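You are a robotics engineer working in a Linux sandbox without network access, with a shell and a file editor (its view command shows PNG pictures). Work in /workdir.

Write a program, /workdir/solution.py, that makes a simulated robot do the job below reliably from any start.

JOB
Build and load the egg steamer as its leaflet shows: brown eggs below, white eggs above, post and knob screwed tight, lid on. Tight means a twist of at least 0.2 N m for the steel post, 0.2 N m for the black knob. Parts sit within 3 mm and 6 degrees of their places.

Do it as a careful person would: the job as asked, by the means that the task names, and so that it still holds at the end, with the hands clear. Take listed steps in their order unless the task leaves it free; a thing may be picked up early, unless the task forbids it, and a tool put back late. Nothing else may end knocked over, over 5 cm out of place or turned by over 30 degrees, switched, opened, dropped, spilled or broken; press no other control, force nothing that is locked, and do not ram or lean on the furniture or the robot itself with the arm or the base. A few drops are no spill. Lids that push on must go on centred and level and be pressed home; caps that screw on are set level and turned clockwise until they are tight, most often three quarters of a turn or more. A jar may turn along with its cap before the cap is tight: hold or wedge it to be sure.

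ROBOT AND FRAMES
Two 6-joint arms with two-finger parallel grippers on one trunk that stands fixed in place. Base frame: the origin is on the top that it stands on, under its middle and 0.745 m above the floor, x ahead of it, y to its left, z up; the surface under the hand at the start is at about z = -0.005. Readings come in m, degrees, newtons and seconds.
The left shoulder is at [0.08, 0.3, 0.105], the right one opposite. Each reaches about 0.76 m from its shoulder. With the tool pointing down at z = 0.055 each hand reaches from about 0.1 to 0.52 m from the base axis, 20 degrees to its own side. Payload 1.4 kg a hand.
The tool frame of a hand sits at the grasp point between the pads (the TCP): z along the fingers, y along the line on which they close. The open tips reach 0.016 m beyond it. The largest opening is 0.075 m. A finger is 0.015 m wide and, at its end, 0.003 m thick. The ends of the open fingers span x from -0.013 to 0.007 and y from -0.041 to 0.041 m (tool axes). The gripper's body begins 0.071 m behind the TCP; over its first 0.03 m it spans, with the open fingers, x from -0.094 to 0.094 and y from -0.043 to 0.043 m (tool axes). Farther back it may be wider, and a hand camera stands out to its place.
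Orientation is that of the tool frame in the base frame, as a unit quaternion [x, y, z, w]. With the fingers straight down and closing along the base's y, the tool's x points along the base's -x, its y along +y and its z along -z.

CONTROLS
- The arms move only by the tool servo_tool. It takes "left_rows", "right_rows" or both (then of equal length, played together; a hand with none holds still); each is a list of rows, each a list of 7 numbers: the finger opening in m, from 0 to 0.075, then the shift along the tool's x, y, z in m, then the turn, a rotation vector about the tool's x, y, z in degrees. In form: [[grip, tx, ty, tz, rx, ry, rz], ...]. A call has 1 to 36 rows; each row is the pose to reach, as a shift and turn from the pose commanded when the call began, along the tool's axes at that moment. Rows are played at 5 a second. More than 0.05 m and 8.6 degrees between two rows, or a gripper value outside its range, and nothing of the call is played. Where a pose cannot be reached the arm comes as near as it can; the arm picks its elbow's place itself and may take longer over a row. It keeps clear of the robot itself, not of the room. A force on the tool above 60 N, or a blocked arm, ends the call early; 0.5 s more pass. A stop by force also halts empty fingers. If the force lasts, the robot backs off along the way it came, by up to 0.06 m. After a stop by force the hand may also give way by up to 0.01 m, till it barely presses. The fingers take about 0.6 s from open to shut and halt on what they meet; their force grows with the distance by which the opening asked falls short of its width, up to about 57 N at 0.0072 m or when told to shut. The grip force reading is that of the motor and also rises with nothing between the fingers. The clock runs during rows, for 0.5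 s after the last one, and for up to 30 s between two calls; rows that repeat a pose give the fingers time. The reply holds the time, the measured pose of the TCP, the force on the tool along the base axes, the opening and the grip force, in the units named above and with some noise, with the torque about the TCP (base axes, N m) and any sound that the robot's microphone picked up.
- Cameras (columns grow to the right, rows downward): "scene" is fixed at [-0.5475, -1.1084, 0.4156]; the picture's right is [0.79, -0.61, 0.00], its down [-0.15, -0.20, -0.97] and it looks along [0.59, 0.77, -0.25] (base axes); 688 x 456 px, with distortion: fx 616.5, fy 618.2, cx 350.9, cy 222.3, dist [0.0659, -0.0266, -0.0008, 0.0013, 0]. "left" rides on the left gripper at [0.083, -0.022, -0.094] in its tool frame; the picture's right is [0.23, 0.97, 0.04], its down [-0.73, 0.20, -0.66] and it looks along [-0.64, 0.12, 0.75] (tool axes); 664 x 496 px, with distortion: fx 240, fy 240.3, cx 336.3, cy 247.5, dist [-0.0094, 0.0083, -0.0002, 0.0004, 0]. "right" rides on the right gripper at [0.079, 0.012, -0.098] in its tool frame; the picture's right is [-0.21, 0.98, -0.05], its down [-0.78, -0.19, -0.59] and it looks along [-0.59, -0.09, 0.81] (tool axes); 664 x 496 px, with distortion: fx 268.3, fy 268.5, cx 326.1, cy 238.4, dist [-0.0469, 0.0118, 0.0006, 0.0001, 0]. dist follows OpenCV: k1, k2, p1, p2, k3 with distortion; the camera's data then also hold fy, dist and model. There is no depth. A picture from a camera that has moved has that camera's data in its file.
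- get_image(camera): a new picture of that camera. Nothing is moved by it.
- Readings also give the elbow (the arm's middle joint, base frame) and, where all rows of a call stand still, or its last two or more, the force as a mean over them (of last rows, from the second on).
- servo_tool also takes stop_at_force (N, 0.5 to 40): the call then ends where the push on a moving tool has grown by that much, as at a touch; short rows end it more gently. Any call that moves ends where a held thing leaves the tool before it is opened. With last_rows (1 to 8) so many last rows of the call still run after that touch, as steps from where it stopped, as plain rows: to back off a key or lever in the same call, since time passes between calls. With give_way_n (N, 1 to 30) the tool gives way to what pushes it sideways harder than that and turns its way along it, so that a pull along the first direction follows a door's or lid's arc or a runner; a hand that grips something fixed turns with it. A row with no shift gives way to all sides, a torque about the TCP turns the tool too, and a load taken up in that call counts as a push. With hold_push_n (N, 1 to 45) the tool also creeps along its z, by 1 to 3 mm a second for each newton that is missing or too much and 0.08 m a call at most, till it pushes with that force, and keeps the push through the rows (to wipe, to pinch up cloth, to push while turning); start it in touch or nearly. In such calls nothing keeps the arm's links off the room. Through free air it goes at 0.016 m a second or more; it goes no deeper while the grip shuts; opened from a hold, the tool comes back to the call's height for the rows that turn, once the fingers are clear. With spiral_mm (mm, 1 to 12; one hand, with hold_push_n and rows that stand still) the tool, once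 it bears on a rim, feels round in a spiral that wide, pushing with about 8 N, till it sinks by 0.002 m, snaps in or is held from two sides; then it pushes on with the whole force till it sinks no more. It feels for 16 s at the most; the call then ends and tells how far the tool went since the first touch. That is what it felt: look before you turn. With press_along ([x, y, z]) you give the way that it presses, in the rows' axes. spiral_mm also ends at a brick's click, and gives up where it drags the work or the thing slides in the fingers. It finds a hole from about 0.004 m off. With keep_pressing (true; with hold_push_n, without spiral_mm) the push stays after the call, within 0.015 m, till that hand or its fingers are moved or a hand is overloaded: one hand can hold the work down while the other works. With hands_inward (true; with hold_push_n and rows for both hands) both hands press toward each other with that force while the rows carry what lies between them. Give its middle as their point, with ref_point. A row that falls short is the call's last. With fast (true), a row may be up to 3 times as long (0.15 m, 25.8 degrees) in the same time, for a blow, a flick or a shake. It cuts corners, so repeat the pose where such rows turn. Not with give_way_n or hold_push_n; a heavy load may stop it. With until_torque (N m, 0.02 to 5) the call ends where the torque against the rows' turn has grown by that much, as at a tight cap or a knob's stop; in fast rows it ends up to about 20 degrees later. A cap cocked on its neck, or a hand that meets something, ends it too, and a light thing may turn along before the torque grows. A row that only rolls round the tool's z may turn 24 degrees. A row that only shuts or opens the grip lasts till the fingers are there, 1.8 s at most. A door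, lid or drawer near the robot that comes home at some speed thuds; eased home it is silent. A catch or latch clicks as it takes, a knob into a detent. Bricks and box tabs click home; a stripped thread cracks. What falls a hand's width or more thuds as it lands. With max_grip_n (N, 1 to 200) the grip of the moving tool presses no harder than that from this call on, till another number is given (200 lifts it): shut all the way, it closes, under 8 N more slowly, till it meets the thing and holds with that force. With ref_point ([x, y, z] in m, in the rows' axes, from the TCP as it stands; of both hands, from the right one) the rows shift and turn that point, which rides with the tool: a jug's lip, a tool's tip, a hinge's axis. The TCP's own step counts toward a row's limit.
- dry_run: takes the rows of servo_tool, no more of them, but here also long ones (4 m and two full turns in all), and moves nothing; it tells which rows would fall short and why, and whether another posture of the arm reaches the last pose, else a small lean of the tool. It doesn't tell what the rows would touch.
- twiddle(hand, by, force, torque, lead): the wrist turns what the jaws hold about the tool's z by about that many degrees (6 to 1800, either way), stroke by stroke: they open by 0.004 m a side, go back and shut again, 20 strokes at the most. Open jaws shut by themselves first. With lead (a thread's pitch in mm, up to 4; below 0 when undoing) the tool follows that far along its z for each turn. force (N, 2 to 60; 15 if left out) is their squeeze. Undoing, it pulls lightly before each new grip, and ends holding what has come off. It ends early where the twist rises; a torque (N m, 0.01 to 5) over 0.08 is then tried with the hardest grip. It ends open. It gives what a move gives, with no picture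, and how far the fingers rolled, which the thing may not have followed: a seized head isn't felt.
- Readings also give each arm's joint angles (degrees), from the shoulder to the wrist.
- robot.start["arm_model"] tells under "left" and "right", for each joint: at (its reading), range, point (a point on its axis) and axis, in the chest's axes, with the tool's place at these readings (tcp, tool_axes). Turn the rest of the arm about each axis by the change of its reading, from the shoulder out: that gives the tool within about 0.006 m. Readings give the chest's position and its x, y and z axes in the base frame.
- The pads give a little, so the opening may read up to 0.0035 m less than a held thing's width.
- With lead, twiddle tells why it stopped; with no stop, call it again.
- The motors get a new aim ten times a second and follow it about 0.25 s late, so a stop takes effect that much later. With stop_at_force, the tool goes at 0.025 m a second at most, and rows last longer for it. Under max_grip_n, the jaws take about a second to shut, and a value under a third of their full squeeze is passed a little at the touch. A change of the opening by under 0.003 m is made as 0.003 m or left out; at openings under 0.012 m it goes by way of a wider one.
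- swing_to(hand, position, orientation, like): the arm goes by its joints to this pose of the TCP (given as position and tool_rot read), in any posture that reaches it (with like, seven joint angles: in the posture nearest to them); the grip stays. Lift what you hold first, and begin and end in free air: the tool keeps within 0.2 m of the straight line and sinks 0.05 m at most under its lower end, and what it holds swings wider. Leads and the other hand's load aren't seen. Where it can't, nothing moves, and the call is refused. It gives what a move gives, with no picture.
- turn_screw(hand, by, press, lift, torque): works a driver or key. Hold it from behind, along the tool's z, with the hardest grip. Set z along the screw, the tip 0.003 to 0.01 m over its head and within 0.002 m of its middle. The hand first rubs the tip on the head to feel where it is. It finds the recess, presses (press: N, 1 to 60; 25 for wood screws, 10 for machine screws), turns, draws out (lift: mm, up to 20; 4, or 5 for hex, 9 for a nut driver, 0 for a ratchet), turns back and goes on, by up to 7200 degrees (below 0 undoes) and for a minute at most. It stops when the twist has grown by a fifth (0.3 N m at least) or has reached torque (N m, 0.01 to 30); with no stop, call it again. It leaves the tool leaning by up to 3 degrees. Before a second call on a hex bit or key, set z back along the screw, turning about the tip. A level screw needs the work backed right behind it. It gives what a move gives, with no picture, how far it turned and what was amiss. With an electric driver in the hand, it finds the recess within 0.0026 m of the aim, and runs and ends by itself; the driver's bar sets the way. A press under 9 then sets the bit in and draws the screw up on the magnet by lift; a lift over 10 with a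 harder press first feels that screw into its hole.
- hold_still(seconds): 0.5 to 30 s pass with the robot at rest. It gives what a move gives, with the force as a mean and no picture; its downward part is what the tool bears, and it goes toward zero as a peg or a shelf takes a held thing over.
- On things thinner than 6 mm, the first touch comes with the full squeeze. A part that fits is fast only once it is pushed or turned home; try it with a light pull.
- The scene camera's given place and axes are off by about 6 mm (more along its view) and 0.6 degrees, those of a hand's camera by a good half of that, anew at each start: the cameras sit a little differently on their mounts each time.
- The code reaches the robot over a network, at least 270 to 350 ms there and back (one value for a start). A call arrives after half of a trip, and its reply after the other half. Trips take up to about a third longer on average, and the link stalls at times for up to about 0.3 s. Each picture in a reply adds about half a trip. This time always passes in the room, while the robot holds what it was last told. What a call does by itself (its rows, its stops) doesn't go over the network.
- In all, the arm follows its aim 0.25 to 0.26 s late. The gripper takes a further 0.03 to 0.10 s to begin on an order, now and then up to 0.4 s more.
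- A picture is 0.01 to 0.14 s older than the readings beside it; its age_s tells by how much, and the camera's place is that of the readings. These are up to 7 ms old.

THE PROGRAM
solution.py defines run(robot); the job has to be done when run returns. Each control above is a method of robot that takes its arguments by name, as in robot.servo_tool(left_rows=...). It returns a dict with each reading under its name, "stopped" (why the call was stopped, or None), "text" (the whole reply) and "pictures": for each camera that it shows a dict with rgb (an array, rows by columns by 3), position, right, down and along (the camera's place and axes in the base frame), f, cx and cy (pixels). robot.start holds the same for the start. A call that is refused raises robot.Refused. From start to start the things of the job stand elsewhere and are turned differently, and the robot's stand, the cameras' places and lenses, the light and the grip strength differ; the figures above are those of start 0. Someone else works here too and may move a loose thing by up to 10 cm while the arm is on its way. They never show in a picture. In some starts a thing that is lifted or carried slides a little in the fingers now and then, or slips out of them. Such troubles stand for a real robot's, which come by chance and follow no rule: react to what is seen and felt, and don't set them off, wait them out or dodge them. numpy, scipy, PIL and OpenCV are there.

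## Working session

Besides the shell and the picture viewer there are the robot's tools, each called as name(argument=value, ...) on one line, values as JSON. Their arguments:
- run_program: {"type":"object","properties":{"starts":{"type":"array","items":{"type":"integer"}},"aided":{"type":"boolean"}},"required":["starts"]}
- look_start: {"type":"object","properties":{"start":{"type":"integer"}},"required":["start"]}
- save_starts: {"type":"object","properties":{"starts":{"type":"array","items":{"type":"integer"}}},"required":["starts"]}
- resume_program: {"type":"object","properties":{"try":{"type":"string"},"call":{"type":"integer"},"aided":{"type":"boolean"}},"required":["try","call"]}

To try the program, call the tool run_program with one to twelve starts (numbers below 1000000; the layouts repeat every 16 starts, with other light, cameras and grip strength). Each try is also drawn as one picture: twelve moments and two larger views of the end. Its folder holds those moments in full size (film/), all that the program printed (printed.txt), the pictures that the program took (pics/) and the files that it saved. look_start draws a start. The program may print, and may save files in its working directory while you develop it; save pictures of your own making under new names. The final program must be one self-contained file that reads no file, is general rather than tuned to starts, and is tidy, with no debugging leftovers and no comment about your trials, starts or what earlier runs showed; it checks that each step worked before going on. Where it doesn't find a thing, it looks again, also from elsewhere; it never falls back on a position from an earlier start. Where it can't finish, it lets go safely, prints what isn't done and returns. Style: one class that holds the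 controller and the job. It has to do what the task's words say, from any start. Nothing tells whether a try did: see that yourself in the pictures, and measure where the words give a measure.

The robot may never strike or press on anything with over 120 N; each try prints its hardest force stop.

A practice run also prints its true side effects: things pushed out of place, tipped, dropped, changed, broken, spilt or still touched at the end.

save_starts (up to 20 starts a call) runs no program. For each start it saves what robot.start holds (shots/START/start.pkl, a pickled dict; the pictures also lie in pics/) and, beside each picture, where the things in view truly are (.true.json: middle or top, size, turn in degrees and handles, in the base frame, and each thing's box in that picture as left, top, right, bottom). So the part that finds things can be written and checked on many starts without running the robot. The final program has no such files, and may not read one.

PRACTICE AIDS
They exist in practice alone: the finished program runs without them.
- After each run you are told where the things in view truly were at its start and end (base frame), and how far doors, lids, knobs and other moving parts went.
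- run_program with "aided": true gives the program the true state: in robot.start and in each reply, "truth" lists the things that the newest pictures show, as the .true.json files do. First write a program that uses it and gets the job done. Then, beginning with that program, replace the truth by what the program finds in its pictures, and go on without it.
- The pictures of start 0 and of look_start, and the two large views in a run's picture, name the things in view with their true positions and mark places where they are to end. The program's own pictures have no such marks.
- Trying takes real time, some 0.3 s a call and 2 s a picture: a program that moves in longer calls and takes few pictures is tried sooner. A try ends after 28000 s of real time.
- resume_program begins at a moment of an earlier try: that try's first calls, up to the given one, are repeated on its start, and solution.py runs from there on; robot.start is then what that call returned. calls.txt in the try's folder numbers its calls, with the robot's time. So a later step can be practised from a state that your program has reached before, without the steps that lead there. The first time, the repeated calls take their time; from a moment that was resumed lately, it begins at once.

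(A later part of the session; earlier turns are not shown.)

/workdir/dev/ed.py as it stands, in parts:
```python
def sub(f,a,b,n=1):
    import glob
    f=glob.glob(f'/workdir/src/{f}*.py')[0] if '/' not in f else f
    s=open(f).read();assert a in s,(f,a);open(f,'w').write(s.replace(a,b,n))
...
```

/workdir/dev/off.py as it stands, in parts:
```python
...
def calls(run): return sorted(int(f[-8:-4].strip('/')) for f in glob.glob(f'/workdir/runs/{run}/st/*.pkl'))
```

```bash
cd /workdir && cat dev/devtail.py dev/x4.py dev/off.py dev/e1.py dev/ed.py dev/sum.sh dev/p1.py dev/cache.py
```

```text
# ---- dev only
import pickle,os,time,sys,traceback
np.set_printoptions(precision=2,suppress=True,linewidth=220)
LOG=open('notes.txt','w');CALLS=[0];TRUTH={};JOB=[None]
def note(*a):
    print(CALLS[0],*['%.2f'%x if isinstance(x,(float,np.floating)) else x for x in a],file=LOG,flush=True)
class Spy:
    def __init__(s,r): s.r=r;s.start=r.start;s.Refused=r.Refused
    def __getattr__(s,n):
        def f(**k):
            CALLS[0]+=1
            r=getattr(s.r,n)(**k);s.last=r
            if r.get('truth'): TRUTH['t']=r['truth']
            extra={a:b for a,b in r.items() if a not in('text','truth','pictures','time_s') and not a.startswith(('left_','right_','chest','left joints','right joints')) and b}
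            if extra: note('EXTRA',n,extra)
            return r
        return f
def true_of(job,t):
    c=[o for o in TRUTH.get('t',[]) if o['name']==t.name]
    if not c: return None
    o=min(c,key=lambda o:np.linalg.norm(np.multiply(o['centre'],1000)-job.middle(t)))
    return [round(x*1000,1) for x in o['centre']],o['tilt'],o['yaw'],[round(x*1000,1) for x in o['foot_top_z']]
def screw_truth(job,t):
    a,b=true_of(job,t),true_of(job,job.base)
    return a and b and ('rel',(a[2]-b[2])%360,'z',a[3][0],'base',b[0][:2],b[2])
def tell(job,*ts):
    for t in ts: note('  est',t.name,job.middle(t),'z0 %.1f tilt %.1f'%(job.where(t)[2,3],tilt(job.where(t))/DEG),'true',true_of(job,t))
def save(job,tag):
    d={k:v for k,v in job.__dict__.items() if k not in('robot','clutter_gaps','reading','latest','first_views')};d['first_views']={h:SimpleNamespace(**{k:x for k,x in v.__dict__.items() if k in('camera','focus','centre','lens','free')}) for h,v in job.first_views.items()};d['calls']=CALLS[0]
    pickle.dump(d,open(f'job_{tag}.pkl','wb'));note('SAVED',tag)
def load(robot,path):
    job=EggSteamerJob.__new__(EggSteamerJob);job.__dict__=pickle.load(open(path,'rb'));job.robot=robot;job.set_clutter(job.clutter);job.take_reading(robot.start);CALLS[0]=job.calls
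    return job
def overlay(job,v,k=2,gamma=.8):
    im=cv2.resize((255*(np.asarray(v.picture['rgb'])/255)**gamma).astype(np.uint8),None,fx=k,fy=k,interpolation=cv2.INTER_CUBIC)
    for t in job.things:
        M=inverse(job.camera(v))@job.where(t);L=job.visible_lines(v,t)(M,job.scale)
        for p in project(v,carry(M,L[:,:3]*job.scale)): cv2.circle(im,tuple((((p+.5)*k-.5)*16).astype(int)),18,(0,255,0),-1,cv2.LINE_AA,4)
    return im if v.camera=='scene' else np.ascontiguousarray(im[::-1,::-1])
_view,_look=EggSteamerJob.view,EggSteamerJob.look
LAST=[None]
def view(s,c):
    LAST[0]=v=_view(s,c);JOB[0]=s;v.call=CALLS[0]
    if c in SIDE:
        d=untwist(inverse(tool_at(c,v.q)@s.mount[c])@v.given)
        if np.abs(d[3:]).max()>.25*DEG: note('CREEP',d[:3],d[3:]/DEG)
    if s.things:
        d={k:x for k,x in s.__dict__.items() if k not in('robot','clutter_gaps','reading','clutter','first_views','latest')}
        os.makedirs('st',exist_ok=True);pickle.dump((d,c,getattr(v,'sway',0),TRUTH.get('t')),open('st/%03d.pkl'%CALLS[0],'wb'))
    return v
def show_view(s,v):
    os.makedirs('ov',exist_ok=True);cv2.imwrite('ov/%03d.jpg'%v.call,overlay(s,v)[...,::-1]);return 'ov %d'%v.call
def look(s,h,*ts,**k):
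    r=_look(s,h,*ts,**k);note('look',h,r);tell(s,*ts)
    os.makedirs('ov',exist_ok=True);cv2.imwrite('ov/%03d.jpg'%CALLS[0],overlay(s,LAST[0])[...,::-1])
    return r
EggSteamerJob.view,EggSteamerJob.look=view,look
def run(robot):
    try: experiment(Spy(robot))
    except Exception:
        note(traceback.format_exc());print(traceback.format_exc().splitlines()[-1])
def experiment(robot):
    import glob
    if robot.start['time_s']>1:
        c=[f for f in glob.glob('/workdir/runs/*/job_*_t%.1f.pkl'%robot.start['time_s'])]
        job=load(robot,sorted(c)[-1])
    else:
        job=EggSteamerJob(robot);job.done=0
        for h in SIDE: job.rest(h)
    for name,f,*a in job.steps()[job.done:]:
        note('STEP',name,job.reading['time_s'],time.strftime('%X'));job.done+=1
        for attempt in range(3):
            try:
                if attempt:
                    for h in SIDE: job.free_hand(h)
                f(*a);break
            except RuntimeError as e:
                note('TROUBLE',e)
                if attempt==2: raise
        job.command('hold_still',seconds=.5)
        save(job,'%02d_c%d_t%.1f'%(job.done,CALLS[0],job.reading['time_s']))
    for h in SIDE: job.park(h)
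"offline harness"
import pickle,glob,sys,time,os
for f in sorted(glob.glob('/workdir/src/[a-c]_*.py')): exec(open(f).read())
exec(''.join(open(f).read() for f in sorted(glob.glob('/workdir/src/[d-x]_*.py'))))
if not hasattr(EggSteamerJob,'start_motion'): EggSteamerJob.start_motion=lambda s:None
np.set_printoptions(precision=2,suppress=True,linewidth=200)
def show(ims,cols=2,fn='/workdir/dev/m.png',sc=1):
    h=max(i.shape[0] for i in ims);w=max(i.shape[1] for i in ims);W=np.zeros((h*((len(ims)+cols-1)//cols),w*cols,3),np.uint8)
    for i,im in enumerate(ims): W[i//cols*h:i//cols*h+im.shape[0],i%cols*w:i%cols*w+im.shape[1]]=im
    cv2.imwrite(fn,cv2.resize(W[...,::-1],None,fx=sc,fy=sc,interpolation=cv2.INTER_AREA))
KIND={'steamer base':'base','egg rack':'rack','glass collar':'collar','glass lid':'lid','brown egg':'egg','white egg':'egg','black knob':'knob','steel post':'post'}
RUNS=sorted([f.split('/')[-2] for f in glob.glob('/workdir/runs/00[789]_*/log.pkl')],key=lambda r:int(r.split('start')[1]))
def replay(run):
    st,log=pickle.load(open(f'/workdir/runs/{run}/log.pkl','rb'))
    rb=SimpleNamespace(start=st);job=EggSteamerJob(rb);V=[];truth={}
    def gen():
        for n,k,r,cmd in log:
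            if 'left_position' in r: job.take_reading(r)
            for c in r['pictures']:
                rb.get_image=lambda camera:r
                v=job.view(c);v.truth=r.get('truth') or [];yield v
    return job,gen()
def alltruth(V):
    T=[]
    for v in V[::-1]:
        for o in v.truth:
            if o['name'] in KIND and not any(p['name']==o['name'] and np.hypot(*np.subtract(p['centre'],o['centre'])[:2])<.02 for p in T): T.append(o)
    return T
def overlay(job,v,k=1,things=None,gamma=.8):
    im=cv2.resize((255*(np.asarray(v.picture['rgb'])/255)**gamma).astype(np.uint8),None,fx=k,fy=k,interpolation=cv2.INTER_CUBIC)
    cs=cv2.findContours(cv2.resize(v.free.astype(np.uint8),None,fx=k,fy=k),cv2.RETR_LIST,cv2.CHAIN_APPROX_NONE)[0];cv2.drawContours(im,cs,-1,(0,90,255),1)
    for t in job.things if things is None else things:
        M=inverse(job.camera(v))@job.where(t);L=job.visible_lines(v,t)(M,job.scale)
        for p in project(v,carry(M,L[:,:3]*job.scale)): cv2.circle(im,tuple((((p+.5)*k-.5)*16).astype(int)),14,(0,255,0),-1,cv2.LINE_AA,4)
    return im if v.camera=='scene' else np.ascontiguousarray(im[::-1,::-1])
VERB=[1]
def note(*a):
    if VERB[0]: print(*['%.2f'%x if isinstance(x,(float,np.floating)) else x for x in a])
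def prep(run):
    job,V=replay(run);V=list(V);T=alltruth(V);job.S=[v for v in V if v.camera=='scene'];V=[v for v in V if v.camera!='scene']
    for h in SIDE:
        for w in(75,0): job.sight_fingers([v for v in V if v.camera==h and abs(v.opening-w)<1])
    for v in V: v.free=gripper_mask(v,job.lens_mount(v.camera),v.opening)
    return job,V,T
def cached(s):
    job=EggSteamerJob.__new__(EggSteamerJob);job.__dict__=pickle.load(open(f'/workdir/dev/cache/{s}.pkl','rb'));job.set_clutter(job.clutter)
    for h in SIDE: job.q[h]=posture(h,*PARKED);job.aim[h]=job.q[h]
    return job
import json
from PIL import Image
def at(run,call):
    "job state just before the picture of this call is used, and the view"
    d,c,sway,truth=pickle.load(open(f'/workdir/runs/{run}/st/%03d.pkl'%call,'rb'))
    j=EggSteamerJob.__new__(EggSteamerJob);j.__dict__=d
    f=sorted(glob.glob(f'/workdir/runs/{run}/pics/%03d_{c}.png'%call))[0]
    P=json.load(open(f[:-3]+'json'));P['rgb']=np.array(Image.open(f).convert('RGB'));v=make_view(c,P)
    v.q,v.sway,v.opening=j.q[c],sway,j.opening[c];v.free=gripper_mask(v,j.lens_mount(c),v.opening);v.truth=truth;v.call=call
    return j,v
def calls(run): return sorted(int(f[-8:-4].strip('/')) for f in glob.glob(f'/workdir/runs/{run}/st/*.pkl'))
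from off import *
VERB[0]=0
for run,cs in (('017_start1',range(295,316)),('017_start0',list(range(431,444))+list(range(815,828))+[333,335,768,742])):
  for c in calls(run):
    if c not in cs: continue
    j,v=at(run,c)
    for t in j.things:
        if t.kind!='egg': continue
        T=j.where(t);d=j.camera(v)[:3,3]-T[:3,3]
        if np.linalg.norm(d)>300: continue
        out=[]
        for F in(0,np.pi):
            b=j.snapshot();p=t.pose;j.put(t,t.bearer,T@about(X,F),spread(1.5,8));f=j.measure(v,t);j.value,j.covariance=b;t.pose=p
            if f and f.share>.5: out+=[f.support,f.closeness]
        if len(out)==4 and out[0]>.6: print(c,t.name[:1],'tilt %d d %d off %d'%(tilt(T)/DEG,np.linalg.norm(d),np.arccos(unit(d)@T[:3,2])/DEG),np.array(out),'%.2f'%(out[1]-out[3]))
def sub(f,a,b,n=1):
    import glob
    f=glob.glob(f'/workdir/src/{f}*.py')[0] if '/' not in f else f
    s=open(f).read();assert a in s,(f,a);open(f,'w').write(s.replace(a,b,n))
def method(f,name,new):
    "replace a method or function by name"
    import glob,re
    f=glob.glob(f'/workdir/src/{f}*.py')[0];s=open(f).read()
    m=re.search(r'^( *)def '+name+r'\(.*?(?=\n\n(?:\1|)\S|\n\n\n|\n*\Z)',s,re.S|re.M);assert m,name
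    open(f,'w').write(s[:m.start()]+new.strip('\n')+s[m.end():] if new else s[:m.start()].rstrip('\n')+s[m.end():])
#!/bin/bash
# sum.sh pattern runs...
p=$1; shift
for r in "$@"; do echo "== $r"; grep -E "^[0-9]+ +($p)" /workdir/runs/$r/notes.txt | cut -c1-${W:-150}; done
from off import *
for s in sys.argv[1:]:
    job=cached(s);k=job.scale;base=job.named('steamer base')[0];t0=time.time()
    seq=[('egg rack',(0,0,32),90),('steel post',(0,0,47),75)]+[('brown egg',(36.4*np.cos(a),36.4*np.sin(a),49.5),90) for a in np.arange(3)*120*DEG]+[('glass collar',(0,0,31),90),('egg rack',(0,0,99),90),('black knob',(0,0,114),20)]+[('white egg',(36.4*np.cos(a),36.4*np.sin(a),116.5),90) for a in np.arange(3)*120*DEG]+[('glass lid',(0,0,99),90)]
    out=[]
    for name,p,lean in seq:
        kind=KIND[name];seat=SimpleNamespace(bearer=base,pose=pose(np.multiply(p,k)),lift=HOLDS[kind].entry*k,lean=lean*DEG)
        P=[(job.plan(t,job.where(t),seat),t) for t in job.named(name) if t.bearer=='table']
        pl,t=min(P,key=lambda x:x[0].cost)
        if np.isfinite(pl.cost): out.append('%s%s%3d/%4.1f'%(kind[0],pl.hand[0].upper(),round(np.arctan2(-pl.grasp[2,0],-pl.grasp[2,2])/DEG),pl.cost))
        else: out.append('%s--%s   '%(kind[0],''.join('%2d'%len(job.grasps(h,t,job.where(t))) for h in SIDE)))
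        job.put(t,base,job.where(base)@seat.pose,spread(.1,.1))
    print('%2s'%s,' '.join(out),'%.0fs'%(time.time()-t0))
import off
from off import *
off.KEPT_VIEWS=40
os.makedirs('cache',exist_ok=True)
for run in sys.argv[1:]:
    t=time.time();job,V,T=prep(run);V=V[:16]
    b=job.find_base(V);tb=[o for o in T if o['name']=='steamer base']
    miss=job.seek_missing(V)
    for o in T:
        if o['name'] in miss and not job.taken(np.multiply(o['centre'][:2],1000)):
            k=KIND[o['name']];ly=k=='post';R=rest_poses(k,ly)[0];R[:3,3]*=job.scale
            job.things.append(job.new_thing(o['name'],pose((*np.multiply(o['centre'][:2],1000),job.table))@about(Z,o['yaw']*DEG)@R,resting_spread(k,ly)))
    job.map_clutter(V)
    print('RES',run,miss,'yaw',bearing(job.where(b)[:3,0])/DEG,tb and tb[0]['yaw'],[int(tilt(job.where(t))/DEG) for t in job.things if t.kind=='egg'],[o['tilt'] for o in T if KIND[o['name']]=='egg'])
    im=cv2.applyColorMap((np.sqrt(job.clutter/280)*255).astype(np.uint8),cv2.COLORMAP_VIRIDIS)[...,::-1].copy()
    px=lambda p:(int((p[1]+750)/3),int((p[0]+150)/3))
    for t in job.things: cv2.circle(im,px(job.middle(t)),int(EXTENT[t.kind]/3),(255,255,255))
    for o in {o['name']:o for v in V+job.S for o in v.truth if o['name'] not in KIND}.values():
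        if o['size'][0]<.45: cv2.polylines(im,[np.array([px(p) for p in cv2.boxPoints((tuple(np.multiply(o['centre'][:2],1000)),tuple(np.multiply(o['size'][:2],1000)),o['yaw']))])],1,(255,0,0))
    cv2.imwrite(f'/tmp/{run}.png',im[::-1,::-1,::-1])
    del job.S,job.robot,job.clutter_gaps;job.reading={}
    pickle.dump(job.__dict__,open(f'cache/{run.split("start")[1]}.pkl','wb'))
```

```bash
cd /workdir && ls runs | tail -30; ls runs/017_start1/pics | head; ls runs/017_start1/pics | wc -l; ls runs/017_start1/st | wc -l; cat runs/017_start1/pics/$(ls runs/017_start1/pics | grep json | tail -1); ls dev/cache
```

```text
009_start12
009_start13
009_start2
009_start3
009_start31
009_start4
009_start5
009_start6
009_start7
010_start1
010_start4
010_start8
011_start10
011_start26
011_start42
012_start1
012_start4
012_start8
013_start8
014_start8
015_start8
016_start0
016_start1
016_start4
016_start7
017_start0
017_start1
017_start7
017_start8
018_start7
000_left.json
000_left.png
000_right.json
000_right.png
000_scene.json
000_scene.png
004_left.json
004_left.png
007_left.json
007_left.png
122
40
{"position": [0.0875, 0.1391, 0.0982], "right": [0.9376, 0.186, -0.2936], "down": [0.3247, -0.1678, 0.9308], "along": [0.1239, -0.9681, -0.2178], "f": 277.2, "cx": 328.9, "cy": 262.9, "fy": 277.4, "dist": [-0.003, -0.0104, -0.0014, -0.0015, 0], "model": "radial", "age_s": 0.034}0.pkl
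1.pkl
10.pkl
11.pkl
12.pkl
13.pkl
14.pkl
19.pkl
2.pkl
3.pkl
31.pkl
4.pkl
5.pkl
6.pkl
7.pkl
8.pkl
9.pkl
```

```bash
cd /workdir && export OMP_NUM_THREADS=1 OPENBLAS_NUM_THREADS=1 && PYTHONPATH=dev python3 - <<'E'
from ed import *
sub('/workdir/dev/off.py',"""    f=sorted(glob.glob(f'/workdir/runs/{run}/pics/%03d_{c}.png'%call))[0]
""","""    F=sorted(glob.glob(f'/workdir/runs/{run}/pics/*.png'),key=lambda f:int(f.split('/')[-1].split('_')[0]));C=calls(run)
    f=F[C.index(call)-len(C)];assert c in f
""")
sub('/workdir/dev/off.py',"int(f[-8:-4].strip('/'))","int(f.split('/')[-1][:-4])")
E
cd dev && python3 e1.py
```

```text
297 w tilt 1 d 239 off 36 [1.   0.89 1.   0.8 ] 0.09
302 w tilt 1 d 235 off 31 [0.92 0.82 0.87 0.68] 0.15
304 b tilt 90 d 212 off 42 [0.98 0.89 0.8  0.58] 0.30
306 b tilt 90 d 155 off 31 [0.97 0.85 0.87 0.69] 0.17
311 b tilt 90 d 137 off 15 [0.88 0.74 0.87 0.71] 0.04
315 b tilt 91 d 136 off 12 [0.89 0.81 0.89 0.79] 0.02
333 b tilt 1 d 226 off 24 [1.   0.95 1.   0.87] 0.08
335 b tilt 0 d 164 off 33 [0.98 0.88 0.98 0.81] 0.07
433 b tilt 0 d 160 off 69 [0.89 0.75 0.53 0.32] 0.43
433 b tilt 0 d 168 off 70 [0.98 0.92 0.54 0.34] 0.58
437 b tilt 0 d 145 off 64 [0.84 0.72 0.67 0.46] 0.27
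437 b tilt 0 d 203 off 72 [0.97 0.9  0.72 0.61] 0.29
437 b tilt 0 d 189 off 70 [0.98 0.92 0.7  0.39] 0.53
439 b tilt 0 d 160 off 67 [1.   0.94 0.58 0.39] 0.55
439 b tilt 0 d 131 off 62 [0.84 0.72 0.62 0.39] 0.33
443 b tilt 0 d 234 off 77 [0.88 0.84 0.78 0.58] 0.27
443 b tilt 0 d 198 off 75 [0.85 0.65 0.7  0.51] 0.14
443 w tilt 1 d 228 off 71 [0.92 0.75 0.53 0.3 ] 0.45
742 w tilt 0 d 161 off 38 [0.95 0.87 0.85 0.64] 0.23
768 b tilt 6 d 259 off 66 [0.83 0.72 0.36 0.3 ] 0.42
768 w tilt 1 d 151 off 47 [0.82 0.73 0.77 0.5 ] 0.23
768 w tilt 0 d 251 off 66 [0.82 0.71 0.68 0.51] 0.20
817 w tilt 0 d 148 off 70 [0.88 0.8  0.46 0.3 ] 0.50
817 w tilt 0 d 130 off 67 [0.77 0.64 0.44 0.34] 0.31
821 w tilt 0 d 99 off 60 [0.83 0.65 0.51 0.36] 0.28
821 w tilt 0 d 146 off 70 [0.79 0.68 0.4  0.27] 0.41
821 w tilt 0 d 156 off 71 [0.88 0.78 0.67 0.55] 0.23
823 w tilt 0 d 82 off 72 [0.94 0.77 0.39 0.34] 0.44
823 w tilt 0 d 113 off 77 [0.8  0.57 0.72 0.4 ] 0.17
827 w tilt 0 d 170 off 72 [0.91 0.86 0.62 0.57] 0.29
827 w tilt 0 d 168 off 72 [0.85 0.79 0.64 0.33] 0.46
827 w tilt 0 d 116 off 63 [0.85 0.76 0.56 0.36] 0.40
```

```bash
cd /workdir && for r in 0 1 7 8; do grep -E "^[0-9]+ (look|PICK)" runs/017_start$r/notes.txt | awk '/PICK/{printf "\n%s %s:",$3,$4;next}{gsub(/[\[\],]/,"",$4);gsub(/[\[\],]/,"",$5);printf " %s%s",substr($4,1,1),tolower(substr($5,1,1))}' | tr '\n' ';'; echo; done; grep -E "PICK|est brown egg|gripped|SEAT" runs/017_start0/notes.txt | awk '$1>325 && $1<432' | cut -c1-150 | grep -vE "tilt 0\.. true.*\], 0, "
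```

```text
;egg rack: T T T T Tn Tt Tt;steel post: Ft;steel post: Nn Tt T N Tt Tt Nt Tt Tt;brown egg: Tt Tn T T Tn Tt Tt;brown egg: Tt Tt;brown egg: Tt Tt T T Tt Tt Tt;brown egg: Tt Tt T T Tt Tt Tt;glass collar: Tn Tn T T Tt Tn Nt;egg rack: Tt Tt T T Tn Tn Nt;black knob: T T T N Tn Nn Nt Nt Nt;white egg: T T T T Tn Tn Nt;white egg: Tt Tt T T Tn Tn Nt;white egg: Tn Tt T T Tn Tn Nt;glass lid: T T T T Tn Tn Nt
;egg rack: Tt Tt T T Tt Tt Tt;steel post: Tt Tt T T Tt Tt Nt Tt;brown egg: Tt Tt T T Tt Tt Tt;brown egg: Tt Tt T T Tn Tn Tt;brown egg: Tt Ft;brown egg: Tn Tn T T
;egg rack: Tt Tn T T Tt Tt Tt;steel post: Tt Tn T T Tt Tt Nt Tt;brown egg: Tt Tt T T Tt Tt Tt;brown egg: Tn Tn T T Tt Tt Tt;brown egg: T T;brown egg: T T T T Tt Tt Tt;glass collar: Tt Tt T T Tn Tn Nt;egg rack: Tn Tn T T Tn Tn Nn;black knob: Tt Tn T T Tn Tn Nn Nn;white egg: T T T T Tn Tn Nn;white egg: T T T T Tn Tn Nn;white egg: T T;white egg: T T;white egg: T T
;egg rack: Tt Tt T T Tt Tt Tt;steel post: Tt Tt T T Tt Tt Tt Tt Nt;brown egg: Tt Tt;brown egg: Tt Tt T T Tn Tn Nt;brown egg:
329 PICK brown egg right 0.05 lean 8.00 
338   est brown egg [131.57 -60.41  24.  ] z0 24.0 tilt 1.4 true ([132.0, -60.0, 22.0], 0, -162.0, [-5.0, 49.0])
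340 gripped 40.90 41.31 7.60
342   est brown egg [130.55 -61.03  70.5 ] z0 70.5 tilt 1.4 true ([131.0, -61.0, 68.0], 0, -162.0, [42.0, 95.0])
344   est brown egg [284.66 -95.98  73.06] z0 73.1 tilt 0.2 true ([285.0, -95.0, 71.0], 2, -165.0, [44.0, 99.0])
349   est brown egg [287.91 -94.96  57.33] z0 57.3 tilt 0.5 true ([288.0, -95.0, 55.0], 1, -165.0, [28.0, 82.0])
358   est brown egg [286.93 -94.47  50.26] z0 50.3 tilt 4.4 true ([287.0, -94.0, 47.0], 7, -163.0, [18.0, 77.0])
358 SEAT brown egg True [0.53 0.15 0.65] 4.37
359 PICK brown egg left 0.17 lean 16.00 
362   est brown egg [350.29 254.99  12.87] z0 12.9 tilt 5.8 true ([354.0, 253.0, 22.0], 0, 16.0, [-5.0, 49.0])
362   est brown egg [288.29 192.41  30.16] z0 30.2 tilt 2.0 true ([289.0, 192.0, 29.0], 0, -137.0, [2.0, 56.0])
364   est brown egg [350.98 254.51  17.88] z0 17.9 tilt 6.0 true ([354.0, 253.0, 22.0], 0, 16.0, [-5.0, 49.0])
364   est brown egg [288.2  192.46  30.23] z0 30.2 tilt 2.0 true ([289.0, 192.0, 29.0], 0, -137.0, [2.0, 56.0])
364 PICK brown egg left 0.24 lean 24.00 
367   est brown egg [288.42 192.35  29.93] z0 29.9 tilt 2.0 true ([289.0, 192.0, 29.0], 0, -137.0, [2.0, 56.0])
367   est brown egg [352.37 253.36  20.12] z0 20.1 tilt 177.6 true ([354.0, 253.0, 22.0], 0, 16.0, [-5.0, 49.0])
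369   est brown egg [288.43 192.18  29.83] z0 29.8 tilt 1.8 true ([289.0, 192.0, 29.0], 0, -137.0, [2.0, 56.0])
369   est brown egg [352.07 253.52  20.94] z0 20.9 tilt 176.9 true ([354.0, 253.0, 22.0], 0, 16.0, [-5.0, 49.0])
374 gripped 40.90 41.28 11.60
383   est brown egg [ 224.84 -105.11   56.86] z0 56.9 tilt 0.8 true ([225.0, -105.0, 55.0], 1, -73.0, [28.0, 83.0])
392   est brown egg [ 224.95 -105.46   50.19] z0 50.2 tilt 2.0 true ([225.0, -105.0, 48.0], 1, -72.0, [21.0, 75.0])
392 SEAT brown egg True [0.36 0.13 0.05] 1.94
403 PICK brown egg left 2.00 lean 16.00 
406   est brown egg [352.71 254.01  23.53] z0 23.5 tilt 2.1 true ([354.0, 253.0, 22.0], 0, 16.0, [-5.0, 49.0])
408   est brown egg [352.74 253.87  23.23] z0 23.2 tilt 1.5 true ([354.0, 253.0, 22.0], 0, 16.0, [-5.0, 49.0])
412   est brown egg [352.72 253.62  23.04] z0 23.0 tilt 1.0 true ([354.0, 253.0, 22.0], 0, 16.0, [-5.0, 49.0])
414 gripped 40.60 41.28 11.40
418   est brown egg [ 265.   -155.17   77.26] z0 77.3 tilt 0.9 true ([265.0, -155.0, 75.0], 1, 26.0, [48.0, 102.0])
421   est brown egg [ 264.67 -154.24   54.83] z0 54.8 tilt 0.4 true ([265.0, -154.0, 53.0], 1, 26.0, [26.0, 80.0])
430   est brown egg [ 265.12 -154.95   49.61] z0 49.6 tilt 0.7 true ([265.0, -154.0, 48.0], 1, 26.0, [21.0, 75.0])
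430 SEAT brown egg True [ 0.37 -0.33 -0.65] 0.54
```

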